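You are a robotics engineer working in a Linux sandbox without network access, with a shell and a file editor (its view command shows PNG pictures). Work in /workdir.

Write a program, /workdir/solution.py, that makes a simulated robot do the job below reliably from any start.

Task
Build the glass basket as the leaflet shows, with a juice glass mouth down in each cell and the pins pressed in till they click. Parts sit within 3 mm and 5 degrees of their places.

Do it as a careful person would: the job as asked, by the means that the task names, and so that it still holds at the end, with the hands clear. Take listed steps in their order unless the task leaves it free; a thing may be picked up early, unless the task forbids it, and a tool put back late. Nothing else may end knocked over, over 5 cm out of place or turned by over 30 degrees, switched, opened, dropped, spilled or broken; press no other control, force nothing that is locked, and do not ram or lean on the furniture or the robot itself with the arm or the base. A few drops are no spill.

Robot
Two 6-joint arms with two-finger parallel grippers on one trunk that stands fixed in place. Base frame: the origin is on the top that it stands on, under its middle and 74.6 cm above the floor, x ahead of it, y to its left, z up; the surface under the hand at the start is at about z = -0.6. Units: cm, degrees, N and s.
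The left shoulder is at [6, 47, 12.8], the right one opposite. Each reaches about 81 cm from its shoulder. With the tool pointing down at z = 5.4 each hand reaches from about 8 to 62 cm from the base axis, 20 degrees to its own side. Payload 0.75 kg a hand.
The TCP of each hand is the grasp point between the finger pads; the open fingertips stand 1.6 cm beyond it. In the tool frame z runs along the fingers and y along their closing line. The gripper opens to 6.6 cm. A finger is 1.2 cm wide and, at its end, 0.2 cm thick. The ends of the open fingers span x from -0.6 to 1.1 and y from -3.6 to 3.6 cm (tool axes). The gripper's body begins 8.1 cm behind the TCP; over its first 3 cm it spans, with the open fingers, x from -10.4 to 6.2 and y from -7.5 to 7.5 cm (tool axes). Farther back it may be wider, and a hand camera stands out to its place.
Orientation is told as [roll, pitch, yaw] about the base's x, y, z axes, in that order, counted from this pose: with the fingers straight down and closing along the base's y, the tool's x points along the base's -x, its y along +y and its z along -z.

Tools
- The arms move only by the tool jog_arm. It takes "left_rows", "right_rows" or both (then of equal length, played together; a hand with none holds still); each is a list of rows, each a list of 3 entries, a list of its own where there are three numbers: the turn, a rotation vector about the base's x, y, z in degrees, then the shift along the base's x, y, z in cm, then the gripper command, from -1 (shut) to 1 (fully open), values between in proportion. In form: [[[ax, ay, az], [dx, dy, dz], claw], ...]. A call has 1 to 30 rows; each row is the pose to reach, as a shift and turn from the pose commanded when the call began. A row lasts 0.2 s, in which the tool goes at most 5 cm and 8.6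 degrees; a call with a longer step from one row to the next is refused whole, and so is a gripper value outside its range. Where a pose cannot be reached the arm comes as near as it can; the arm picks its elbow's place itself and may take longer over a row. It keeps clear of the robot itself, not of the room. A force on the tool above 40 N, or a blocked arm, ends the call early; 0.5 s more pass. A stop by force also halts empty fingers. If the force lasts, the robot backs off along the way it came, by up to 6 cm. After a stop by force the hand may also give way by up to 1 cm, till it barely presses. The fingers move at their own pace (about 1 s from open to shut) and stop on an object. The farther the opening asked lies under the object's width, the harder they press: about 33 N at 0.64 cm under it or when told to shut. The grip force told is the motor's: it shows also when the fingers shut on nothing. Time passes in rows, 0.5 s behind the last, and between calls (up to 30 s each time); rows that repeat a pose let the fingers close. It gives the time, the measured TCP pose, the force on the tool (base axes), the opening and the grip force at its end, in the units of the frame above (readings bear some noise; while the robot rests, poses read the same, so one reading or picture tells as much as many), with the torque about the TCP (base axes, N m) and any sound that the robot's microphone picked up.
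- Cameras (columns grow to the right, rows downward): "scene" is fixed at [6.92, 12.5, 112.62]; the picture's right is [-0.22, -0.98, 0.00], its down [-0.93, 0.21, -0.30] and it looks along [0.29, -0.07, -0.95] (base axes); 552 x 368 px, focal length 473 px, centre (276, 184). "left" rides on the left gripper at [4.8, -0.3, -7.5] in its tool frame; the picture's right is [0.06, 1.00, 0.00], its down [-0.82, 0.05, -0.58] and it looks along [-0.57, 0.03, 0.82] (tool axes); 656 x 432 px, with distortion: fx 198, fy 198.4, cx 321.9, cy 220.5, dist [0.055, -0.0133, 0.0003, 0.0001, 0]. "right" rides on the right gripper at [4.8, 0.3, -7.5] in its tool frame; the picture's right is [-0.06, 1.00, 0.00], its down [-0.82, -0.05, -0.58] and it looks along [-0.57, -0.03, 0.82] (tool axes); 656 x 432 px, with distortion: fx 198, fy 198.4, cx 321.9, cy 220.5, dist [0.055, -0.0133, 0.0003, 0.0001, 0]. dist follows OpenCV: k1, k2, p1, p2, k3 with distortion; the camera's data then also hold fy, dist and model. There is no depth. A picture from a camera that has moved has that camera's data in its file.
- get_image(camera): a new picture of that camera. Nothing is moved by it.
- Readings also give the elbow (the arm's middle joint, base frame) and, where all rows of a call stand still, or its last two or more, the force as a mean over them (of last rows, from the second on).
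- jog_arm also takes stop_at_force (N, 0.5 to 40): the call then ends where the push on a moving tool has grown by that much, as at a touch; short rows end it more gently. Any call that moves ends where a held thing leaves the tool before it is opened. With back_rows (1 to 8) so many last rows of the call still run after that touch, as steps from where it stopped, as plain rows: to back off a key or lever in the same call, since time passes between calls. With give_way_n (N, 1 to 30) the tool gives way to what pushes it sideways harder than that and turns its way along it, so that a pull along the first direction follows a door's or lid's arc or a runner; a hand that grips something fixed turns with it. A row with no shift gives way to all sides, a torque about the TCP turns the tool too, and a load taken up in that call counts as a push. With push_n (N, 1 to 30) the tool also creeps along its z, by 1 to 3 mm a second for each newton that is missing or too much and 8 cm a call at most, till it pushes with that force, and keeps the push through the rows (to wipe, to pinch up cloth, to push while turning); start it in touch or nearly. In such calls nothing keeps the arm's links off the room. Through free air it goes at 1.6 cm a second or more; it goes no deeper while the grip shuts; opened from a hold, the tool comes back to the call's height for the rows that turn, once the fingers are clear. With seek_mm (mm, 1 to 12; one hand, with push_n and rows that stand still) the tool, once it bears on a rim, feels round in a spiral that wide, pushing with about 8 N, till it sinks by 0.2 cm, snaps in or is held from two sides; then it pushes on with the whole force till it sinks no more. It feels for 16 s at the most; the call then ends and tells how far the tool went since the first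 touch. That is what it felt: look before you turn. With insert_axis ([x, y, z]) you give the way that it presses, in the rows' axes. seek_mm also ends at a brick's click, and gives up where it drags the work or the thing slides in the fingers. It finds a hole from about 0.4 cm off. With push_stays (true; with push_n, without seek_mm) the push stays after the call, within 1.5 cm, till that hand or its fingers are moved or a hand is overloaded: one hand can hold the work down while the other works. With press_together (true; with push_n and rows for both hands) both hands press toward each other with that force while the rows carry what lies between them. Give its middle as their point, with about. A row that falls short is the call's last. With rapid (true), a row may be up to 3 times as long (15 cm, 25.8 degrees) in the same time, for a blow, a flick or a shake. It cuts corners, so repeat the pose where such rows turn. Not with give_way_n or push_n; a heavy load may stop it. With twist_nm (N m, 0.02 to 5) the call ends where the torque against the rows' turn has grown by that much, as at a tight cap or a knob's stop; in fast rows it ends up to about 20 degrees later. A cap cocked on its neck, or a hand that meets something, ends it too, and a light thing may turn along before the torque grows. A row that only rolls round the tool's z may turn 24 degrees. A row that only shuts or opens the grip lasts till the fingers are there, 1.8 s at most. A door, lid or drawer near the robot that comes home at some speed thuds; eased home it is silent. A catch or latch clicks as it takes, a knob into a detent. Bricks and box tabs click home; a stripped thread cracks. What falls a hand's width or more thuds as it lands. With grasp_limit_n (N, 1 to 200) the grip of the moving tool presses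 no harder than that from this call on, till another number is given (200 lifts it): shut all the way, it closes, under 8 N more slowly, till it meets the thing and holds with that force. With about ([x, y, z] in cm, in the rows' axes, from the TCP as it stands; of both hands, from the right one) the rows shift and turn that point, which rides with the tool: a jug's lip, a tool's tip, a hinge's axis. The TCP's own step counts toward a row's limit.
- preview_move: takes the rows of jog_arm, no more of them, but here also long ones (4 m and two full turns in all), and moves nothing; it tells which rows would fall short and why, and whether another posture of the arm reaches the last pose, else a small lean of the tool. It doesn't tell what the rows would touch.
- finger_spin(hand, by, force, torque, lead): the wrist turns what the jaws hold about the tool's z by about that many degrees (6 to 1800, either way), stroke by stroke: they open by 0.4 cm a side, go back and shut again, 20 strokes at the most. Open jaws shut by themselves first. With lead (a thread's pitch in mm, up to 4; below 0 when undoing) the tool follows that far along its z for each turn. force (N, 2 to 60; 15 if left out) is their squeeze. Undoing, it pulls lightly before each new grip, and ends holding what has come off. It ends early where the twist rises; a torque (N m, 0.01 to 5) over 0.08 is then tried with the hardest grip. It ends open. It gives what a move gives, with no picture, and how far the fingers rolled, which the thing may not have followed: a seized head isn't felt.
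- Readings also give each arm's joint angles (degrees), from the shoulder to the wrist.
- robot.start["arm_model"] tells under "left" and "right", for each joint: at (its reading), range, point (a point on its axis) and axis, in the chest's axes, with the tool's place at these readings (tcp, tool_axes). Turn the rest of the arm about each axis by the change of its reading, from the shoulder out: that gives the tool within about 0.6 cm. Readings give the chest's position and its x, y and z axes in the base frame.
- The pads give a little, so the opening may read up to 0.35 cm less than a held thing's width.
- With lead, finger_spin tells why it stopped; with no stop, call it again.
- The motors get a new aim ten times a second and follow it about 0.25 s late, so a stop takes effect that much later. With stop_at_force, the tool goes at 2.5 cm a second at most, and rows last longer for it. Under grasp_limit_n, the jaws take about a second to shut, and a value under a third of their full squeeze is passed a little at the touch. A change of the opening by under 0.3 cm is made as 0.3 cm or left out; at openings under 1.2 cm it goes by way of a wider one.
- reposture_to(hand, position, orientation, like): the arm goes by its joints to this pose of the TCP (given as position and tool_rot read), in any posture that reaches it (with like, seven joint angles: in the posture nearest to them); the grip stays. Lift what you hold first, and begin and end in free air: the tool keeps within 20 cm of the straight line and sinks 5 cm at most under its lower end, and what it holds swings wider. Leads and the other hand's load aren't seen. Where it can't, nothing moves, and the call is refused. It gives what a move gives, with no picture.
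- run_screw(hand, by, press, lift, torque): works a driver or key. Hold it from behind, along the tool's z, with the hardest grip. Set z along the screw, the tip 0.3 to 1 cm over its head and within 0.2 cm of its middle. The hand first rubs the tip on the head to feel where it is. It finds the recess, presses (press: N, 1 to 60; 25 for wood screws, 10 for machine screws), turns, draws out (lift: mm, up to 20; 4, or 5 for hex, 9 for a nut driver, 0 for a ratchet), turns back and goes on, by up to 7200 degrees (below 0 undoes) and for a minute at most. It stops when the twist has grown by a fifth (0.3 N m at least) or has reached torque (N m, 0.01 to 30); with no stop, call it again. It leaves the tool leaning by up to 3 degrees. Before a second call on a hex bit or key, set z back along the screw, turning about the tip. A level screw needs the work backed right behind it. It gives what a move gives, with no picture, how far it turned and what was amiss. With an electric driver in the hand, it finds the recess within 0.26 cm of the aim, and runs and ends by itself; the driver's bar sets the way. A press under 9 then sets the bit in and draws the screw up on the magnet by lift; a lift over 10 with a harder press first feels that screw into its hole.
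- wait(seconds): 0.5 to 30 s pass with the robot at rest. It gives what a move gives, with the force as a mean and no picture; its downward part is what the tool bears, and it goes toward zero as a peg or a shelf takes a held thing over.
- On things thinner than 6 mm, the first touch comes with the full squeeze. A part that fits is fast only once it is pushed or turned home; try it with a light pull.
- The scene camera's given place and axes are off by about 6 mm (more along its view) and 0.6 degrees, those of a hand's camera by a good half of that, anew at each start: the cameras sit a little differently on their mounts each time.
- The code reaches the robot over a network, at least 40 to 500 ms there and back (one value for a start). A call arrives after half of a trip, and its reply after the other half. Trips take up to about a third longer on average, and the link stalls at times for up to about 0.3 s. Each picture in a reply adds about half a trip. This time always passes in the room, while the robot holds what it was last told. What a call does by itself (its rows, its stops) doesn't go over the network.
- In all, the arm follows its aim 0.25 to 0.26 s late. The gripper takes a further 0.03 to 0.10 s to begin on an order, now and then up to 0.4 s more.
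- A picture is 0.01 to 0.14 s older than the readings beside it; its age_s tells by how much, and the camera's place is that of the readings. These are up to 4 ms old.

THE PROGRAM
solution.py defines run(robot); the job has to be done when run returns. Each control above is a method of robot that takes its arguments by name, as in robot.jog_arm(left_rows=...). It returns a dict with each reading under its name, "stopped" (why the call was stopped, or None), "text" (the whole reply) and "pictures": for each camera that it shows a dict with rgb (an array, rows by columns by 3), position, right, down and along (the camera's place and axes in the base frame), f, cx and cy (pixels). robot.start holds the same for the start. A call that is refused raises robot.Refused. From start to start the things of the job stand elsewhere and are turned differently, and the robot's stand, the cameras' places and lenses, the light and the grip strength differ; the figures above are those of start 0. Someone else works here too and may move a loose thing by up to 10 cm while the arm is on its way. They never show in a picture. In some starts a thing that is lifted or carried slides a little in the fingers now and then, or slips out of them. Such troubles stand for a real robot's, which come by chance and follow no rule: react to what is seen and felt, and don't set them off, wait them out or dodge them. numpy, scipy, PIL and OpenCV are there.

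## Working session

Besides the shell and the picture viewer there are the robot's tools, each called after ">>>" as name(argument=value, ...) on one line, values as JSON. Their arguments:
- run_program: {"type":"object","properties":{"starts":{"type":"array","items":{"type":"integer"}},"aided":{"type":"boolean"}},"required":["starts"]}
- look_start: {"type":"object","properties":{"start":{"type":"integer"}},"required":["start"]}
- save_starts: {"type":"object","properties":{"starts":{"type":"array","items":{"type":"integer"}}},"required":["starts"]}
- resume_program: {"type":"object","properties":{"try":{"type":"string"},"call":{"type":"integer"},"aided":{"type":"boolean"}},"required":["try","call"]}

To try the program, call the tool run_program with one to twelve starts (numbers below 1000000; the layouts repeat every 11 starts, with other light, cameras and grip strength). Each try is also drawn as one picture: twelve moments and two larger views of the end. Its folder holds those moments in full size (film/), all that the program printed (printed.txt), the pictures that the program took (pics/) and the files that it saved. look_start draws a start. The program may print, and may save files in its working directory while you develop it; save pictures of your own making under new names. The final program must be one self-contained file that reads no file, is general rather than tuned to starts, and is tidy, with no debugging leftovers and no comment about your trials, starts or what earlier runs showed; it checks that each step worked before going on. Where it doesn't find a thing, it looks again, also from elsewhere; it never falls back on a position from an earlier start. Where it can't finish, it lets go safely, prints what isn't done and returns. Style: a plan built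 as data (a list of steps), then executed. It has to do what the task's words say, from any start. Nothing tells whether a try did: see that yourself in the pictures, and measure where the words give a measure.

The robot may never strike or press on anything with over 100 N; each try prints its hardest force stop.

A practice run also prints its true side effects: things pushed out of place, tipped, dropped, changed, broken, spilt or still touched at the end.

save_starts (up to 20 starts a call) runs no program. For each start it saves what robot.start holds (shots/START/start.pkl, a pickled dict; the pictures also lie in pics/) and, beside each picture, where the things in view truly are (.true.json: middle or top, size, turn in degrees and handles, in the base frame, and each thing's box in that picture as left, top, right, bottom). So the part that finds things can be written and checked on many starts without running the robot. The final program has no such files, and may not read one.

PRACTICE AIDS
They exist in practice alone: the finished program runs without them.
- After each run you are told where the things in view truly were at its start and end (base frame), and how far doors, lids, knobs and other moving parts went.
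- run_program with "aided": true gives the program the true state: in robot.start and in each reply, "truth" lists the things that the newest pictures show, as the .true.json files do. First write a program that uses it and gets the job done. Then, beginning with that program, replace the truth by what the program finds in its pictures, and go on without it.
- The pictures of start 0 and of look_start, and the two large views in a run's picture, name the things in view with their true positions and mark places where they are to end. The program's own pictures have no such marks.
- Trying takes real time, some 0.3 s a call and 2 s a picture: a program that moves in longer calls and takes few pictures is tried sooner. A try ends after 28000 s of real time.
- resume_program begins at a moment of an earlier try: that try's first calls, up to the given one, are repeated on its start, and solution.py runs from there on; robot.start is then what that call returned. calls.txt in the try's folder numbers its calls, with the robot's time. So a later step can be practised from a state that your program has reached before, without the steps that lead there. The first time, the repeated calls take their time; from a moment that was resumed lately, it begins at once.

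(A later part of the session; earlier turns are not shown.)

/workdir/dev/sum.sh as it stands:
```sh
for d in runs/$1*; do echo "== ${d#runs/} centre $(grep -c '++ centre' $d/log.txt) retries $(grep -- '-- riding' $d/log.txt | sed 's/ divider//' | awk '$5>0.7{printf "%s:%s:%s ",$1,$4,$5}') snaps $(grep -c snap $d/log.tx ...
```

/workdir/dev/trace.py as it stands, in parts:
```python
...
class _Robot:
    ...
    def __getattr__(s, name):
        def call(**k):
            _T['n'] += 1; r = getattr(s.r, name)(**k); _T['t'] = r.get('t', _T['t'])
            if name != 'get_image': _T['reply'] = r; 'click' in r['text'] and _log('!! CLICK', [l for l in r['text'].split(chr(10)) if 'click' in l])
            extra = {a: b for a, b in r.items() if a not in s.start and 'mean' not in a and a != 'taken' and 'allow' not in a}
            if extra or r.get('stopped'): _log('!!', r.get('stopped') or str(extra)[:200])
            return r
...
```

```bash
cd /workdir && sed -i "s/and 'allow' not in a}/and 'allow' not in a and 'so far' not in a}/" dev/trace.py && sed -i '/stops so far/d' runs/014_start11/log.txt && sh dev/sum.sh 014 | head -60; cat src/a_math.py src/b_shape.py src/c_parts.py
```

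```text
== 014_start11 centre 2 retries 35:long:0.87 52:long:5.31 67:long:0.91  snaps 0
103 stopped in row 7 (right hand): the force on the tool passed its limit at 40 N (the readings are 
302 the glass is not where it was
772 stopped in row 12 (right hand): the force on the tool passed its limit at 43 N (the readings are
795 the pin has not clicked home
814 the pin has not clicked home
== 014_start12 centre 2 retries 634:pin:2.56 646:pin:2.55 657:pin:2.55 668:pin:2.5  snaps 4
778 the pin has not clicked home
== 014_start13 centre 0 retries 40:long:1.32 52:long:1.39 68:long:5.43 112:long:1.07  snaps 0
208 the glass is not where it was
218 the glass is not where it was
228 the glass is not where it was
238 the glass is not where it was
248 the glass is not where it was
== 014_start14 centre 0 retries  snaps 0
321 the fingers missed the glass
342 the fingers missed the glass
363 the fingers missed the glass
383 the fingers missed the glass
405 the fingers missed the glass
== 014_start15 centre 1 retries  snaps 0
569 stopped in row 10 (left hand): the held thing left the tool
587 the frame is not to be seen
603 the frame is not to be seen
619 the frame is not to be seen
635 the frame is not to be seen
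== 014_start17 centre 0 retries  snaps 4
723 the pin has not clicked home
import math
from collections import Counter, namedtuple
from contextlib import suppress
from functools import cache
from itertools import product

import cv2
import numpy as np
from scipy.linalg import block_diag
from scipy.spatial.transform import Rotation


# ---------------------------------------------------------------- geometry

EX, EY, EZ = np.eye(3)
FINGERS_DOWN = np.diag([-1.0, 1.0, -1.0])


def rot(vector):
    return cv2.Rodrigues(np.radians(vector))[0]


def rotvec(matrix):
    return np.degrees(Rotation.from_matrix(matrix[:3, :3]).as_rotvec())


def pose(place=(0, 0, 0), axes=np.eye(3)):
    result = np.eye(4)
    result[:3, :3], result[:3, 3] = axes[:3, :3], place
    return result


def flat(x, y, z, yaw=0.0):
    return pose((x, y, z), rot(yaw * EZ))


def inv(frame):
    return pose(-frame[:3, 3] @ frame[:3, :3], frame[:3, :3].T)


def apply(frame, points):
    return np.asarray(points, float) @ frame[:3, :3].T + frame[:3, 3]


def norm(vectors):
    return np.linalg.norm(vectors, axis=-1)


def unit(vectors):
    vectors = np.asarray(vectors, float)
    return vectors / np.maximum(norm(vectors), 1e-9)[..., None]


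def bearing(vector):
    return math.degrees(math.atan2(vector[1], vector[0]))


def wrap(angle, period=360.0):
    return (angle + period / 2) % period - period / 2


def lean(frame):
    """The angle between a frame's z and the z that it is given in."""
    return math.degrees(math.acos(np.clip(frame[2, 2], -1, 1)))


def gap_to(goal, frame):
    """The shift and the turn (six numbers) that take frame to goal."""
    return np.r_[goal[:3, 3] - frame[:3, 3], rotvec(goal[:3, :3] @ frame[:3, :3].T)]


def moved(frame, step, about=None):
    """The frame after a shift and a turn about its origin or another point."""
    about = frame[:3, 3] if about is None else about
    turn = rot(step[3:])
    return pose(about + step[:3] - turn @ about, turn) @ frame


def raised(frame, height, up=EZ):
    return pose(height * up) @ frame


def aim(heading, tilt, roll=0.0):
    """Tool axes with the fingers tilted from straight down toward a heading."""
    return rot(heading * EZ) @ rot(-tilt * EY) @ rot(roll * EZ) @ FINGERS_DOWN


def tool_axes(roll_pitch_yaw):
    return Rotation.from_euler("xyz", roll_pitch_yaw, degrees=True).as_matrix() @ FINGERS_DOWN


def pairwise(items):
    return zip(items, items[1:])


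# ---------------------------------------------------------------- shapes

CORNERS = ((1, 1), (-1, 1), (-1, -1), (1, -1))


def spokes(count):
    angles = np.arange(count) * 2 * math.pi / count
    return np.c_[np.cos(angles), np.sin(angles), np.zeros(count)]


class Shape:
    """A solid, as points on its edges (with both faces' normals) and blocks that hide."""

    def __init__(self, colour="grey"):
        self.colour = colour
        self.points, self.face_a, self.face_b = np.zeros((3, 0, 3))
        self.kinds, self.colours = np.zeros((2, 0), "U8")
        self.blocks = np.zeros((0, 4, 4))

    def add(self, other, frame=np.eye(4), edges=True):
        """Take in another shape, or only what it hides."""
        self.blocks = np.vstack([self.blocks, other.blocks @ inv(frame)])
        if edges:
            self._append(apply(frame, other.points), other.face_a @ frame[:3, :3].T,
                         other.face_b @ frame[:3, :3].T, other.kinds, other.colours)
        return self

    def _append(self, points, face_a, face_b, kinds, colours):
        self.points = np.vstack([self.points, points])
        self.face_a = np.vstack([self.face_a, face_a])
        self.face_b = np.vstack([self.face_b, face_b])
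        self.kinds = np.concatenate([self.kinds, kinds])
        self.colours = np.concatenate([self.colours, colours])

    def edge(self, start, end, face_a, face_b, kind="edge", spacing=0.5):
        count = max(1, round(norm(np.subtract(end, start)) / spacing))
        share = (np.arange(count)[:, None] + 0.5) / count
        self._append(start + share * np.subtract(end, start), [unit(face_a)] * count,
                     [unit(face_b)] * count, [kind] * count, [self.colour] * count)

    def outline(self, corners, normal, kind="edge", spacing=0.5, hole=False):
        """The edges round a flat face, or round a hole in it."""
        corners = np.array(corners, float)
        following = np.roll(corners, -1, axis=0)
        sense = np.sign(np.cross(corners, following).sum(0) @ normal) * (-1 if hole else 1)
        for start, end in zip(corners, following):
            self.edge(start, end, normal, sense * np.cross(end - start, normal), kind, spacing)

    def panel(self, middle, half_u, half_v, normal, kind="edge", spacing=0.5, hole=False):
        self.outline([middle + a * half_u + b * half_v for a, b in CORNERS], normal, kind, spacing, hole)

    def circle(self, middle, radius, normal, kind="edge", count=16, hole=False):
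        for out in spokes(count):
            point = middle + radius * out
            self.edge(point, point, normal, -out if hole else out, kind)

    def mantle(self, foot, foot_radius, height, top_radius, count=24, spacing=0.5):
        """A round upright face: only its lines on the silhouette ever show."""
        slope = (foot_radius - top_radius) / height * EZ
        half = rot(180 / count * EZ)
        for out in spokes(count):
            self.edge(foot + foot_radius * out, foot + top_radius * out + height * EZ,
                      half @ out + slope, half.T @ out + slope, "mantle", spacing)

    def block(self, corner, opposite):
        """Stored as the map onto the cube from -1 to 1, a little undersize."""
        middle, half = np.add(corner, opposite) / 2, np.abs(np.subtract(corner, opposite)) / 2 - 0.02
        self.blocks = np.vstack([self.blocks, [pose(-middle / half, np.diag(1 / half))]])

    def round_block(self, foot, radius, height):
        for half in np.array([[0.92, 0.38, 0], [0.7, 0.7, 0], [0.38, 0.92, 0]]) * radius:
            self.block(foot - half, foot + half + height * EZ)

    def box(self, corner, opposite, spacing=0.5):
        """A block with the edges of its top and its upright edges."""
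        middle, half = np.add(corner, opposite) / 2, np.abs(np.subtract(corner, opposite)) / 2
        self.block(corner, opposite)
        self.panel(middle + half * EZ, half * EX, half * EY, EZ, spacing=spacing)
        for a, b in CORNERS:
            self.edge(middle + half * (a, b, -1), middle + half * (a, b, 1), a * EX, b * EY, spacing=spacing)

    def plate(self, outline, thickness, kind="edge", spacing=0.5, hole=False):
        """Both faces of a plate that stands across x, from its (y, z) outline."""
        for side in (1, -1):
            self.outline([(side * thickness / 2, y, z) for y, z in outline], side * EX, kind, spacing, hole)


# ---------------------------------------------------------------- parts
# A part's origin is the middle of its top as it stands in the finished basket,
# with x pointing away from the tag's pocket. The rack's origin is on the table.

INNER = np.array([9.8, 11.3, 0.0])
POST = np.array([10.6, 12.1, 0.0])
GROOVE = np.array([3.33, 3.83, 0.0])
SIDES = ((EX, EY), (-EX, EY), (EY, EX), (-EY, EX))
WALL, FLOOR, BASKET_HEIGHT, FRAME_HEIGHT, TAB_LENGTH = 0.5, -6.4, 7.0, 4.1, 0.85
DIVIDER_HEIGHT, DIVIDER_THICKNESS = 5.6, 0.4
GLASS_HEIGHT, GLASS_BASE, GLASS_MOUTH, TRAY_FLOOR = 9.0, 2.3, 2.7, 0.6
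PIN_HEIGHT, PIN_HEAD, HEAD_RADIUS, SHAFT_RADIUS = 6.8, 1.32, 1.03, 0.31
TAG_HEIGHT, TAG_HALF, TAG_THICKNESS = 5.4, 2.18, 0.6
POCKET = np.array([-11.8, 0.0, -5.1])
RACK_FLOOR, RACK_PITCH, PIN_PITCH = 0.8, 3.0, 5.0
PIN_BLOCK = np.array([4.47, -17.5, 3.97])
TAG_STAND = np.array([3.49, -26.18, RACK_FLOOR])


def walls_shape(colour, height, slot_rows=()):
    shape = Shape(colour)
    shape.panel(0 * EZ, INNER * EX, INNER * EY, EZ, "rim", 0.4, hole=True)
    for out, along in SIDES:
        inside, outside, half = out * INNER, out * (INNER + WALL), along * INNER
        shape.edge(outside - 0.97 * half, outside + 0.97 * half, EZ, out, "rim", 0.4)
        shape.block(inside - half - height * EZ, outside + half)
        for share in np.arange(10) - 4.5:
            for top, bottom in slot_rows:
                middle = share * along * (0.1733 * INNER + 0.116) + (top + bottom) / 2 * EZ
                for face, normal in ((outside, out), (inside, -out)):
                    shape.panel(face + middle, 0.25 * along, (top - bottom) / 2 * EZ, normal, "slot", 0.8, hole=True)
    for a, b in CORNERS:
        top = POST * (a, b, 0)
        shape.circle(top, 1.1, EZ, "post", 24)
        shape.circle(top, 0.36, EZ, "post", 12, hole=True)
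        shape.round_block(top - height * EZ, 1.1, height)
    return shape


def basket_shape():
    shape = walls_shape("grey", BASKET_HEIGHT, ((-1.14, -2.68), (-3.33, -5.42)))
    for x in (np.arange(14) - 6.5) * 1.3:
        for y in (np.arange(16) - 7.5) * 1.3:
            shape.panel(np.array([x, y, FLOOR]), 0.425 * EX, 0.425 * EY, EZ, "grid", 1, hole=True)
    for out, along in SIDES:
        for middle in (out * INNER + along * GROOVE, out * INNER - along * GROOVE):
            shape.block(middle - 0.6 * along + FLOOR * EZ, middle + 0.6 * along - 0.55 * out - 0.5 * EZ)
    shape.block((-12.4, -2.55, -5.45), (-10.3, 2.55, -2.8))
    return shape


def frame_shape():
    shape = walls_shape("green", FRAME_HEIGHT)
    foot = -FRAME_HEIGHT * EZ
    shape.panel(foot, INNER * EX, INNER * EY, -EZ, "rim", 0.4, hole=True)
    for out, along in SIDES:
        outside, half = out * (INNER + WALL), 0.97 * along * INNER
        shape.edge(foot + outside - half, foot + outside + half, -EZ, out, "rim", 0.4)
        for middle in (outside + 6.6 * along, outside - 6.6 * along):
            tip = middle + 0.47 * out + foot - TAB_LENGTH * EZ
            shape.block(middle - 0.9 * along - 3.06 * EZ, tip + 0.9 * along)
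            shape.edge(tip - 0.9 * along, tip + 0.9 * along, -EZ, out, "rim")
    for a, b in CORNERS:
        shape.circle(foot + POST * (a, b, 0), 1.1, -EZ, "post", 24)
        shape.mantle(foot + POST * (a, b, 0), 1.1, FRAME_HEIGHT, 1.1)
    return shape


def slab_shape(colour, half, height, thickness, chamfer, notches=()):
    """An upright plate with chamfered corners, and notches in its top edge."""
    shape = Shape(colour)
    end = [(half - chamfer, -height), (half, chamfer - height), (half, -chamfer), (half - chamfer, 0)]
    shape.plate(end + list(notches) + [(-y, z) for y, z in end[::-1]], thickness, spacing=0.35)
    shape.block((-thickness / 2, -half, chamfer - height), (thickness / 2, half, -chamfer))
    shape.block((-thickness / 2, chamfer - half, -height), (thickness / 2, half - chamfer, 0))
    return shape


def divider_shape(colour, half, slot):
    middle = -DIVIDER_HEIGHT / 2
    notch = ((0.68, 0), (0.28, -0.68), (0.28, middle), (-0.28, middle), (-0.28, -0.68), (-0.68, 0))
    shape = slab_shape(colour, half, DIVIDER_HEIGHT, DIVIDER_THICKNESS, 0.48,
                       [(at + y, z) for at in (slot, -slot) for y, z in notch])
    for cell in np.array([-1, 0, 1]) * (2 * half + 0.2) / 3:
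        for y in (cell - 1.4, cell, cell + 1.4):
            shape.plate([(y + 0.3 * a, middle + 1.4 * b) for a, b in CORNERS], DIVIDER_THICKNESS, "slot", 0.9, hole=True)
    return shape


def glass_shape():
    shape = Shape("glass")
    mouth = -GLASS_HEIGHT * EZ
    shape.circle(0 * EZ, GLASS_BASE, EZ, "base", 36)
    shape.circle(mouth, GLASS_MOUTH, -EZ, "mouth", 36)
    shape.mantle(mouth, GLASS_MOUTH, GLASS_HEIGHT, GLASS_BASE, 36)
    shape.round_block(mouth, GLASS_BASE, GLASS_HEIGHT)
    shape.round_block(mouth, (GLASS_BASE + GLASS_MOUTH) / 2, 0.45 * GLASS_HEIGHT)
    return shape


def pin_shape():
    shape = Shape("red")
    shape.circle(0 * EZ, HEAD_RADIUS - 0.08, EZ)
    shape.circle(-PIN_HEAD * EZ, HEAD_RADIUS - 0.08, -EZ)
    shape.mantle((0.15 - PIN_HEAD) * EZ, HEAD_RADIUS, PIN_HEAD - 0.3, HEAD_RADIUS, spacing=0.3)
    shape.mantle((0.5 - PIN_HEIGHT) * EZ, SHAFT_RADIUS, PIN_HEIGHT - PIN_HEAD - 0.5, SHAFT_RADIUS, spacing=0.3)
    shape.round_block(-PIN_HEAD * EZ, HEAD_RADIUS - 0.08, PIN_HEAD)
    return shape


def rack_shape():
    shape = Shape("white")
    shape.panel(np.array([4.4, -8.98, RACK_FLOOR]), 6.0 * EX, 20.92 * EY, EZ, "plate", 1)
    for x in np.arange(4) * RACK_PITCH:
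        for a, b in CORNERS:
            shape.block((x + 0.3 * a, 5.22 * b, RACK_FLOOR), (x + 0.76 * a, 6.78 * b, 3.56))
    shape.colour = "grey"
    shape.box(PIN_BLOCK + (4, 4, 0), PIN_BLOCK - (4, 4, PIN_BLOCK[2] - RACK_FLOOR))
    shape.block(TAG_STAND - (0.7, 1.5, 0), TAG_STAND + (0.7, 1.5, 1.5))
    return shape


def fingertips_shape(gap):
    shape = Shape("dark")
    for side in (1, -1):
        near, far = np.array([[0.86, side * gap / 2, 1.6], [-0.09, side * gap / 2, 1.6]])
        back, slope = near + 0.22 * side * EY, np.array([0.226, 0.36 * side, -1])
        shape.edge(near, far, -side * EY, EZ, spacing=0.12)
        shape.edge(far, far - (0.672, 0, 4), -side * EY, (-1, 0, 0.168), spacing=0.15)
        shape.edge(back + 0.3 * slope, back + 3 * slope, (1, 0, 0.226), (0, side, 0.36), spacing=0.12)
    return shape


def leaflet_shape():
    sheet, half = Shape("paper"), 21.2
    sheet.edge(-half * EY, half * EY, -EX, 9 * EX - EZ, "foot", 0.4)
    for side in (EY, -EY):
        sheet.edge(half * side, half * side + 10 * EZ, -EX, 9 * EX + side, "side", 0.25)
    sheet.block((0, -half, 0), (1.5, half, 32))
    return Shape().add(sheet, pose(0.2 * EZ, rot(25 * EY)))


@cache
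def gripper_shape(gap):
    shape = Shape()
    for side in (1, -1):
        for start, end in pairwise((0, 0.7, 1.4, 2.2, 3.0, 4.0, 5.4)):
            back = (start + end) / 2
            shape.box((-0.09 - 0.168 * back, side * gap / 2, 1.6 - end),
                      (0.86 + 0.226 * back, side * (gap / 2 + 0.22 + 0.36 * back), 1.6 - start), 2)
        shape.box((-2.4, side * gap / 2, -8), (3.3, side * (gap / 2 + 3), -4.5), 2)
    for corner, opposite in (((-2.8, -7.7, -10.7), (3.3, 7.7, -7.8)), ((3, -1.7, -10), (6.4, 1.7, -7.2)),
                             ((-11.5, -2.5, -14.5), (-3, 2.5, -9.5)), ((-3.3, -3.3, -22.5), (3.3, 3.3, -10.5))):
        shape.box(corner, opposite, 2)
    return shape


FOREARM_SHAPE = Shape()
FOREARM_SHAPE.box((-2.5, -3, -28), (2.5, 3, 2.5), 3)
```

```bash
cd /workdir && cat src/d_vision.py src/e_belief.py src/f_arm.py
```

```text
# ---------------------------------------------------------------- seeing

REPEATING = ("slot", "grid")
BLUR = 0.25
PLAIN, SURE, FAIR = 0.8, 0.56, 0.4
WIDE_REACHES, CLOSE_REACHES = (12, 8, 6, 4, 4, 3, 2, 2), (6, 4, 3, 2, 2)
TURNS = spokes(12)[:, :2].astype(np.float32)
FINGER_OUTLINE = np.array([[-4, 0.3, -6.3], [-1.3, 0, -5.5], [-0.09, 0, 1.6], [0.86, 0, 1.6], [0.86, 0.22, 1.6],
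                           [2.1, 2.15, -3.75], [2.3, 4.0, -4], [2.3, 6.5, -4], [-3, 9, -5.5]])
Fit = namedtuple("Fit", "score count pose step information")


def sample(image, pixels):
    grid = pixels.astype(np.float32).reshape(len(pixels), -1, 2)
    return cv2.remap(image, grid, None, cv2.INTER_LINEAR).reshape(pixels.shape[:-1])


def hidden(points, eye, blocks):
    start = blocks[:, :3, :3] @ eye + blocks[:, :3, 3]
    rays = ((points - eye) @ blocks[:, :3, :3].reshape(-1, 3).T).reshape(len(points), len(blocks), 3) + 1e-9
    middle, half = -start / rays, 1 / np.abs(rays)
    enter, leave = (middle - half).max(2), (middle + half).min(2)
    return ((enter < leave) & (enter < 1) & (enter > 0)).any(1)


def glassiness(r, g, b):
    """Glass tints what lies behind it, and draws that toward its own brightness."""
    tint = np.maximum(1.5 * (g + b) - 3 * r - 4 * np.maximum(np.abs(g - b) - 0.1, 0), -0.1) / np.sqrt(g + 0.1)
    level = float(np.median(np.append(g[(tint > 0.35) & (g > 0.43)], 0.9)))
    return 0.5 * tint - 0.6 * np.sqrt((r - 0.79 * level) ** 2 + (g - level) ** 2 + (b - level) ** 2)


class View:
    """A hand camera's picture; it holds for as long as the hands rest."""

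    def __init__(self, picture, hand):
        self.hand = hand
        self.focal = np.array([picture["f"], picture["fy"]])
        self.centre = np.array([picture["cx"], picture["cy"]]) - 0.5
        self.dist = picture["dist"][:4]
        rgb = cv2.GaussianBlur(picture["rgb"].astype(np.float32), (0, 0), 0.6)
        fingers = np.zeros(rgb.shape[:2], np.uint8)
        for side in (1, -1):
            outline = (FINGER_OUTLINE + hand.gap / 2 * EY) * (1, side, 1)
            cv2.fillPoly(fingers, [self.pixels(apply(hand.pose, outline)).round().astype(np.int32)], 1)
        self.clear = 1 - cv2.dilate(fingers, np.ones((7, 7))).astype(np.float32)
        plain = rgb[::4, ::4][(fingers[::4, ::4] == 0) & (rgb[::4, ::4].max(2) < 245)] + 1
        self.rgb = rgb / np.median(plain / plain.mean(1, keepdims=True), axis=0)
        self.maps, self.falls = {}, {}

    def map(self, colour):
        """How much each pixel has of a colour."""
        if colour not in self.maps:
            r, g, b = np.moveaxis(self.rgb, -1, 0) / 130
            self.maps[colour] = {
                "grey": lambda: np.sqrt(1.1 * (r + g + b)),
                "dark": lambda: -np.log(np.maximum(r, g) + 0.06) / 2,
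                "white": lambda: np.minimum(r, b),
                "paper": lambda: cv2.morphologyEx(np.minimum(r, b), cv2.MORPH_CLOSE, np.ones((9, 9))) / 2,
                "blue": lambda: b - (r + g) / 2,
                "yellow": lambda: np.minimum(r, 1.3 * g) - b,
                "green": lambda: g - (r + b) / 2,
                "red": lambda: r - (g + b) / 2,
                "orange": lambda: r - b,
                "glass": lambda: glassiness(r, g, b),
            }[colour]()
        return self.maps[colour]

    def pixels(self, points):
        camera = self.hand.camera.pose
        points = (points - camera[:3, 3]) @ camera[:3, :3]
        x, y = np.moveaxis(points[..., :2] / np.maximum(points[..., 2:], 0.4 * norm(points)[..., None]), -1, 0)
        k1, k2, p1, p2 = self.dist
        r2 = x * x + y * y
        scale = 1 + r2 * (k1 + k2 * r2) + 2 * (p1 * y + p2 * x)
        return np.stack([x * scale + p2 * r2, y * scale + p1 * r2], -1) * self.focal + self.centre

    def edges(self, shape, frame, fine=True, most=1200):
        """The shape's edge points in view: index, pixel, outward direction, on silhouette, lit from above."""
        camera = inv(frame) @ self.hand.camera.pose
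        back = unit(camera[:3, 3] - shape.points)
        facing = (shape.face_a * back).sum(1)
        shows_a, shows_b = facing > 0, (shape.face_b * back).sum(1) > 0
        shown = np.where(shape.kinds == "slot", facing > 0.68, (shows_a != shows_b) | (shows_a & (shape.kinds != "mantle")))
        shown &= (back @ camera[:3, 2] < -0.41) & (fine | ~np.isin(shape.kinds, REPEATING))
        index = np.flatnonzero(shown)
        if len(index):
            index = index[sample(self.clear, self.pixels(apply(frame, shape.points[index]))) > 0.99]
        if len(index) > most:
            index = index[np.linspace(0, len(index) - 1, most).astype(int)]
        index = index[~hidden(shape.points[index], camera[:3, 3], shape.blocks)]
        points, silhouette = apply(frame, shape.points[index]), shows_a[index] != shows_b[index]
        a, b = shape.face_a[index] @ frame[:3, :3].T, shape.face_b[index] @ frame[:3, :3].T
        swap = b[:, 2:] > a[:, 2:]
        a, b = np.where(swap, b, a), np.where(swap, a, b)
        pixels = self.pixels(points)
        across = unit(self.pixels(points + 0.01 * unit(np.cross(a, b))) - pixels)[:, ::-1] * (1, -1)
        outward = self.pixels(points + 0.01 * np.where(silhouette[:, None], a + b, b - a)) - pixels
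        across *= np.sign((outward * across).sum(1))[:, None]
        lit = (a[:, 2] > 0.6) & np.where(swap[:, 0], shows_b[index], shows_a[index])
        telling = silhouette | lit | (shape.colours[index] == "grey")
        return [values[telling] for values in (index, pixels, across, silhouette, lit)]

    def contrast(self, fall, colours, silhouette, lit):
        """How much edge points look as they should, given how a map falls across each."""
        grey = fall(self.map("grey"))
        strength = np.maximum(grey, -np.where(lit, 0.3 * silhouette, 1)[:, None] * grey)
        for colour in set(colours) - {"grey"}:
            mixed = np.maximum(fall(self.map(colour)), 0) * silhouette[:, None]
            mixed += strength * (lit * (1 - 0.5 * silhouette))[:, None]
            strength[colours == colour] = mixed[colours == colour]
        return strength

    def measure(self, shape, frame, reach):
        """Where the shape's edges truly run, sought up to reach pixels to both sides."""
        index, pixels, across, silhouette, lit = self.edges(shape, frame, fine=reach <= 3)
        if not len(index):
            return index, pixels, across, np.zeros(0)
        steps = np.arange(-reach - 1.5, reach + 1.6, 0.5)
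        lines, aside = pixels[:, None] + steps[:, None] * across[:, None], across[:, None, ::-1] * (0.8, -0.8)

        def fall(image):
            profile = sample(image, lines + aside) + sample(image, lines - aside)
            return (profile[:, :-4] - profile[:, 4:]) / 2

        strength = self.contrast(fall, shape.colours[index], silhouette, lit) * (sample(self.clear, lines[:, 2:-2]) > 0.5)
        before, here, after, steps = strength[:, :-2], strength[:, 1:-1], strength[:, 2:], steps[3:-3]
        merit = ((here >= before) & (here > after)) * np.minimum(here, 0.25) * np.exp(-1.4 * (steps / reach) ** 2)
        best = np.arange(len(index)), merit.argmax(1)
        weight = np.clip((here[best] - 0.03) / 0.15, 0, 1) * (merit[best] > 0)
        offset = steps[best[1]] + 0.25 * (after - before)[best] / np.maximum(2 * here - before - after, 1e-6)[best]
        return index, pixels + (offset * (weight > 0))[:, None] * across, across, weight

    def slopes(self, colour):
        """For each of twelve directions, whether a colour's map falls that way at or near each pixel."""
        if colour not in self.falls:
            image = cv2.GaussianBlur(self.map(colour), (0, 0), 0.8)
            rise = np.stack([cv2.Sobel(image, -1, 1, 0), cv2.Sobel(image, -1, 0, 1)], -1)
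            met = (cv2.dilate(np.clip(-rise @ turn / 0.6 - 0.15, 0, 1) * self.clear, np.ones((5, 5))) for turn in TURNS)
            self.falls[colour] = np.stack([np.pad(np.where(self.clear, cv2.GaussianBlur(layer, (0, 0), 1.5), 0.2), 1,
                                                  constant_values=0.2) for layer in met])
        return self.falls[colour]

    def rate(self, shape, frame, steps):
        """Roughly how well the outline meets edges, after each of many steps off a pose."""
        index, _, across, silhouette, lit = self.edges(shape, frame, fine=False, most=200)
        useful = np.where(shape.colours[index] == "grey", lit, silhouette)
        index, turn = index[useful], (across[useful] @ TURNS.T).argmax(1)
        axes = Rotation.from_rotvec(steps[:, 3:], degrees=True).as_matrix() @ frame[:3, :3]
        pixels = self.pixels(shape.points[index] @ axes.transpose(0, 2, 1) + frame[:3, 3] + steps[:, None, :3]) + 1.5
        column, row = np.moveaxis(np.clip(pixels, 0, np.add(self.clear.shape[::-1], 1)).astype(int), -1, 0)
        total = np.zeros(len(steps))
        for colour in set(shape.colours[index]):
            own = shape.colours[index] == colour
            total += self.slopes(colour)[turn[own], row[:, own], column[:, own]].sum(1)
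        return total / (len(index) + 15)

    def search(self, shape, guesses, span, most):
        """Poses on the guesses' level, up to span to their sides, where the outline meets edges."""
        near, far = np.arange(-2.75, 3, 0.5), 6.0 * np.arange(-round(span / 6), round(span / 6) + 1)
        steps, found = np.pad(list(product(near, near)), ((0, 0), (0, 4))), []
        for guess, x, y in product(guesses, far, far):
            frame = pose((x, y, 0)) @ guess
            rates = self.rate(shape, frame, steps)
            found.append((rates.max(), moved(frame, steps[rates.argmax()])))
        chosen = []
        for _, frame in sorted(found, key=lambda entry: -entry[0]):
            if len(chosen) < most and all(norm(gap_to(frame, other) / (1.5, 1.5, 1.5, 9, 9, 9)) > 1 for other in chosen):
                chosen.append(frame)
        return chosen

    def fit(self, shape, prior, covariance, step, reaches):
        """Draw a shape onto its edges, from a step off the prior pose and held to that by its covariance.

        A seventh unknown takes up the part of a pixel by which blur swells every outline.
        """
        stiffness, step = block_diag(np.linalg.inv(covariance), BLUR ** -2), np.r_[step, 0]
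        for reach in reaches:
            index, targets, across, weight = self.measure(shape, moved(prior, step[:6]), reach)
            if len(index) < 6:
                return Fit(0.0, len(index), prior, np.zeros(6), np.zeros((6, 6)))
            for _ in range(3):
                frame = moved(prior, step[:6])
                points = apply(frame, shape.points[index])
                misses = ((targets - self.pixels(points + 0.01 * np.eye(4, 3)[:, None])) * across).sum(2) - step[6]
                miss, pull = misses[3], (misses[3] - misses[:3]).T * 100
                slope = np.c_[pull, np.radians(np.cross(points - frame[:3, 3], pull)), np.ones(len(miss))]
                trust = weight / (1 + (4 * miss / reach) ** 2) * min(1, 150 / len(miss)) * (4 / reach) ** 2
                known = slope.T @ (slope * trust[:, None]) + stiffness
                step = step + np.linalg.solve(known, slope.T @ (trust * miss) - stiffness @ step)
        _, kind, counts = np.unique(shape.kinds[index], return_inverse=True, return_counts=True)
        met = np.bincount(kind, np.minimum(1, 2 * weight) * np.exp(-miss ** 2)) / counts
        score = math.exp(np.average(np.log(met + 0.02), weights=np.minimum(counts, 40)) - (step[6] / 1.5) ** 4)
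        information = known - stiffness - np.outer(known[6], known[6]) / known[6, 6]
        return Fit(score, len(index), moved(prior, step[:6]), step[:6], information[:6, :6])

    def locate(self, shape, prior, covariance):
        """The best fit of a shape near a pose, also where that is much farther off than it should be."""
        best = self.fit(shape, prior, covariance, np.zeros(6), CLOSE_REACHES)
        if best.score > PLAIN:
            return best
        steps = np.random.default_rng(0).multivariate_normal(np.zeros(6), covariance, 2400) * np.linspace(1, 4, 2400)[:, None]
        starts = [(step, CLOSE_REACHES) for step in steps[np.argsort(-self.rate(shape, prior, steps))[:4]]]
        fits = [self.fit(shape, prior, covariance, *start) for start in starts + [(step, WIDE_REACHES) for step in steps[:3]]]
        return max([best] + fits, key=lambda fit: fit.score * min(1, fit.count / 20)
                   - 0.015 * math.sqrt(fit.step @ np.linalg.solve(covariance, fit.step)))


# ---------------------------------------------------------------- what is known, and how well

class Belief:
    """One Kalman filter over the errors of the arms, the cameras and the things' poses."""

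    def __init__(self):
        self.mean, self.covariance, self.pose = np.zeros(0), np.zeros((0, 0)), np.eye(4)

    def claim(self, count):
        self.mean, self.covariance = np.pad(self.mean, (0, count)), np.pad(self.covariance, (0, count))
        return slice(len(self.mean) - count, len(self.mean))

    def loosen(self, part, spread, keep=1.0):
        spread = np.diag(spread) if np.ndim(spread) == 1 else spread
        self.mean[part] *= keep
        self.covariance[part] *= keep
        self.covariance[:, part] *= keep
        self.covariance[part, part] += spread @ spread.T

    def sensitivity(self, _point):
        return np.zeros((6, len(self.mean)))

    def doubt(self, sensitivity):
        return sensitivity @ self.covariance @ sensitivity.T + 1e-6 * np.eye(6)

    def learn(self, sensitivity, fit):
        before = self.doubt(sensitivity)
        gain = self.covariance @ sensitivity.T @ np.linalg.inv(before)
        self.mean += gain @ fit.step
        self.covariance -= gain @ (before - np.linalg.inv(np.linalg.inv(before) + fit.information)) @ gain.T
        self.covariance = (self.covariance + self.covariance.T) / 2


def twists(frame, point):
    """How a point shifts and turns with small shifts and turns in a frame's own axes."""
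    axes = frame[:3, :3]
    return np.block([[axes, np.radians(np.cross(axes.T, point - frame[:3, 3])).T], [np.zeros((3, 3)), axes]])


class Body:
    """Something whose pose on its base is known only roughly."""

    def __init__(self, belief, base, local, spread):
        self.belief, self.part = belief, belief.claim(6)
        self.settle(base, local, spread)

    def settle(self, base, local, spread):
        self.base, self.rest = base, local
        self.belief.loosen(self.part, spread, keep=0)

    def put(self, base, frame, spread):
        self.settle(base, inv(base.pose) @ frame, spread)

    def loosen(self, spread, about=None):
        """It may have shifted and turned by so much, in its own axes or another frame's."""
        about = np.eye(4) if about is None else inv(self.pose) @ about
        self.belief.loosen(self.part, twists(about, np.zeros(3)) * spread)

    @property
    def local(self):
        return self.rest @ moved(np.eye(4), self.belief.mean[self.part])

    @property
    def pose(self):
        return self.base.pose @ self.local

    def sensitivity(self, point):
        result = self.base.sensitivity(point)
        result[:, self.part] = twists(pose(self.pose[:3, 3], self.base.pose @ self.rest), point)
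        return result


# ---------------------------------------------------------------- arms

UPPER_ARM, FOREARM, HAND, ELBOW_BEND = 30.59, 30.0, 20.0, 11.3
JOINT_PLAY = np.array([0.14, 0.8, 0.42, 0.16, 0.2, 0.15])
JOINT_SAG = np.array([0, 0.5, 0, 0, 0.8, 0])
PLAY_AT_REACH = np.array([0, 0.22, 0, 0, 0, 0])
SAG_AT_REACH = np.array([0, 0.37, 0.25, 0, 0, 0])
JOINT_DOUBT = (1.0, 0.8, 0.8, 1.0, 2.5, 3.5, 0.4, 0.4, 0.4, 0.4)
TOOL_DOUBT = (0.08, 0.08, 0.1, 0.4, 0.4, 0)
WOBBLE = np.array([0.08, 0.08, 0.08, 0.2, 0.2, 0.2])
MOUNT_DOUBT = (0.25, 0.25, 0.7, 0.35, 0.35, 0.35)
FULL_GAP = 6.6
FINGERTIPS = pose((0.38, 0, 1.6))
JOINT_LOW = {"left": (-170, -18, 29, -155, 15, -170),  # this elbow has a wall behind it
             "right": (-170, -36, 29, -155, 15, -170)}
JOINT_HIGH = np.array([170, 69, 160, 155, 123, 170])
JOINT_EASE = np.array([10, 10, 22, 40, 15, 50])


class Arm:
    """An arm's kinematics, with the errors by which its readings are off."""

    def __init__(self, belief, shoulder, lowest):
        self.belief, self.shoulder, self.lowest, self.part = belief, shoulder, lowest, belief.claim(len(JOINT_DOUBT))
        belief.loosen(self.part, JOINT_DOUBT)

    def links(self, joints):
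        """The frames behind the six joints."""
        waist = pose(self.shoulder, rot(joints[0] * EZ))
        upper = waist @ pose(axes=rot((joints[1] + ELBOW_BEND) * EY))
        elbow = upper @ pose(UPPER_ARM * EZ, rot((joints[2] - ELBOW_BEND) * EY))
        fore = elbow @ pose(FOREARM * EZ, rot(joints[3] * EZ))
        wrist = fore @ pose(axes=rot(joints[4] * EY))
        return waist, upper, elbow, fore, wrist, wrist @ pose(HAND * EZ, rot(joints[5] * EZ))

    def forward(self, joints):
        return self.links(joints)[-1]

    def inverse(self, tool, longest=UPPER_ARM + FOREARM - 0.005):
        wrist = apply(tool, -HAND * EZ) - self.shoulder
        span = np.clip(norm(wrist), 5, longest)
        rise = math.degrees(math.atan2(norm(wrist[:2]), wrist[2]))
        upper, fore = (rise + sign * math.degrees(math.acos((a * a + span * span - b * b) / (2 * a * span)))
                       for sign, a, b in ((-1, UPPER_ARM, FOREARM), (1, FOREARM, UPPER_ARM)))
        rest = (rot(bearing(wrist) * EZ) @ rot(fore * EY)).T @ tool[:3, :3]
        return np.array([bearing(wrist), upper - ELBOW_BEND, fore - upper + ELBOW_BEND,
                         bearing(rest[:, 2]), lean(rest), bearing(rest[2] * (-1, 1, 0))])

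    def strain(self, tool):
        """Nothing for an easy posture, up to 1 for each joint near its limit, and much beyond it."""
        joints = self.inverse(tool)
        spare = np.minimum(joints - self.lowest, JOINT_HIGH - joints) / JOINT_EASE
        return (np.maximum(1 - spare, 0) ** 2 + 100 * np.maximum(-spare, 0)).sum()

    def errors(self, reading, point):
        """How a point on the tool moves with each joint's offset, and with its sag under gravity."""
        links = np.array(self.links(self.inverse(reading)))
        axes, origins = links[range(6), :3, (2, 1, 1, 2, 1, 2)], links[:, :3, 3]
        offsets = np.c_[np.radians(np.cross(axes, point - origins)), axes].T
        loads = np.cross(axes, reading[:3, 3] - origins)[1:5, 2] / (50, 30, HAND, HAND)
        return np.c_[offsets, offsets[:, 1:5] * loads]

    def command(self, joints, sense):
        """The pose to ask for, ahead of these angles by the joints' sag and the play that friction gives them."""
        stretch = (norm((self.links(joints)[4][:3, 3] - self.shoulder)[:2]) - 45) / 15
        return self.forward(joints + sense * (JOINT_PLAY + max(stretch, -0.5) * PLAY_AT_REACH) - stretch * SAG_AT_REACH)

    def corrected(self, reading):
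        return moved(reading, self.errors(reading, reading[:3, 3]) @ self.belief.mean[self.part])

    def take(self, reading):
        self.reading, self.joints, self.slopes = reading, self.inverse(reading), self.errors(reading, reading[:3, 3])

    @property
    def pose(self):
        return moved(self.reading, self.slopes @ self.belief.mean[self.part])

    def sensitivity(self, point):
        result = self.belief.sensitivity(point)
        result[:, self.part] = self.errors(self.reading, point)
        return result


class Trouble(Exception):
    """A step did not go as it should."""


class Hand(Body):
    """A gripper and its camera. Its poses are true ones, not the arm's readings."""

    def __init__(self, robot, belief, views, side):
        start, picture = robot.start, robot.start["pictures"][side]
        self.robot, self.views, self.side = robot, views, side
        self.arm = Arm(belief, np.add(start["chest position"], start["arm_model"][side]["point"][1]), JOINT_LOW[side])
        self.arm.take(self.reading_in(start))
        self.wobble = Body(belief, self.arm, np.eye(4), WOBBLE)
        super().__init__(belief, self.wobble, np.eye(4), TOOL_DOUBT)
        mount = pose(picture["position"], np.array([picture[key] for key in ("right", "down", "along")]).T)
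        self.camera = Body(belief, self, inv(self.arm.reading) @ mount, MOUNT_DOUBT)
        self.gap, self.opening = start[side + "_finger_gap"], FULL_GAP
        self.aimed, self.sense, self.bias = self.arm.joints, np.zeros(6), -JOINT_SAG
        self.load, self.way_out = None, None
        unsagged = tool_axes(5 * np.round(np.divide(start[side + "_tool_rot"], 5)))
        self.command = pose(apply(self.arm.reading, -HAND * EZ), unsagged) @ pose(HAND * EZ)

    def reading_in(self, reply):
        return pose(reply[self.side + "_position"], tool_axes(reply[self.side + "_tool_rot"]))

    def take(self, reply):
        reading = self.reading_in(reply)
        keep = math.exp(-norm(gap_to(reading, self.arm.reading) / (20, 20, 20, 50, 50, 50)))
        self.belief.loosen(self.wobble.part, WOBBLE * math.sqrt(1 - keep ** 2), keep)
        self.arm.take(reading)
        self.gap = reply[self.side + "_finger_gap"]
        self.views.clear()

    def look(self):
        if self.side not in self.views:
            self.views[self.side] = View(self.robot.get_image(camera=self.side)["pictures"][self.side], self)
        return self.views[self.side]

    def joints_for(self, goal):
        reading = goal
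        for _ in range(3):
            reading = goal @ inv(self.wobble.local @ self.local) @ inv(self.arm.corrected(reading)) @ reading
        return self.arm.inverse(reading)

    def solid(self, tool, gap):
        """The gripper at a pose, with the forearm behind it."""
        return Shape().add(gripper_shape(round(gap, 1)), tool).add(FOREARM_SHAPE, self.arm.links(self.arm.inverse(tool))[3])

    def send(self, commands):
        """Play the commanded poses as rows."""
        for first in range(0, len(commands), 30):
            batch, claw = commands[first:first + 30], float(2 * self.opening / FULL_GAP - 1)
            ways = np.round([gap_to(command, self.command) for command in batch], 4).tolist()
            try:
                reply = self.robot.jog_arm(**{self.side + "_rows": [[way[3:], way[:3], claw] for way in ways]})
            except self.robot.Refused as refusal:
                raise Trouble(str(refusal)) from refusal
            self.take(reply)
            hitch = reply["stopped"] or next((key for key in reply if "out of reach" in key), None)
            self.command = self.arm.reading if hitch else batch[-1]
            if hitch:
                raise Trouble(hitch)
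        return reply

    def play(self, path, free=True):
        """Run through joint angles. In free air, most of what the arm ends off is made up for from then on."""
        commands, last = [self.command], self.arm.joints if free else self.aimed
        for joints in path:
            step, last = joints - last, joints
            self.sense = self.sense + np.minimum(np.abs(step) / 0.15, 1) ** 2 * (np.sign(step) - self.sense)
            start, way = commands[-1], gap_to(self.arm.command(joints + self.bias, self.sense), commands[-1])
            count = math.ceil(max(norm(way[:3]) / 4.9, norm(way[3:]) / 8.4, 1e-3))
            commands += [moved(start, way * (k + 1) / count) for k in range(count)]
        reply = self.send(commands[1:])
        self.aimed, self.bias = last, np.clip(self.bias + 0.7 * free * (last - self.arm.joints), -4, 4)
        return reply

    def swing(self, corners):
        """Go from one set of joint angles to the next, easing in and out."""
        path = []
        for start, end in pairwise([self.arm.joints] + corners):
            way = gap_to(self.arm.forward(end), self.arm.forward(start))
            count = 1 + math.ceil(max(norm(way[:3]) / 2.8, norm(way[3:]) / 5.2))
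            path += [start + (end - start) * (1 - math.cos(math.pi * (k + 1) / count)) / 2 for k in range(count)]
        self.play(path + path[-1:])

    def slide(self, goal, pace=0.8, free=True):
        """Go in a straight line, by pace cm a row."""
        start, way = self.pose, gap_to(goal, self.pose)
        count = math.ceil(max(norm(way[:3]) / pace, norm(way[3:]) / 4, 1))
        path = [self.joints_for(moved(start, way * (k + 1) / count)) for k in range(count)]
        return self.play(path + path[-1:], free)

    def trim(self, goal, within=0.12, point=FINGERTIPS):
        """Bring a point of the tool over its goal; its height matters less."""
        for _ in range(4):
            if norm(gap_to(goal @ point, self.pose @ point) / (1, 1, 2.5, 10, 10, 10)) < within:
                break
            self.slide(goal)

    def grip(self, opening):
        self.opening = np.clip(opening, 0, FULL_GAP)
        self.send([self.command] * 3)
```

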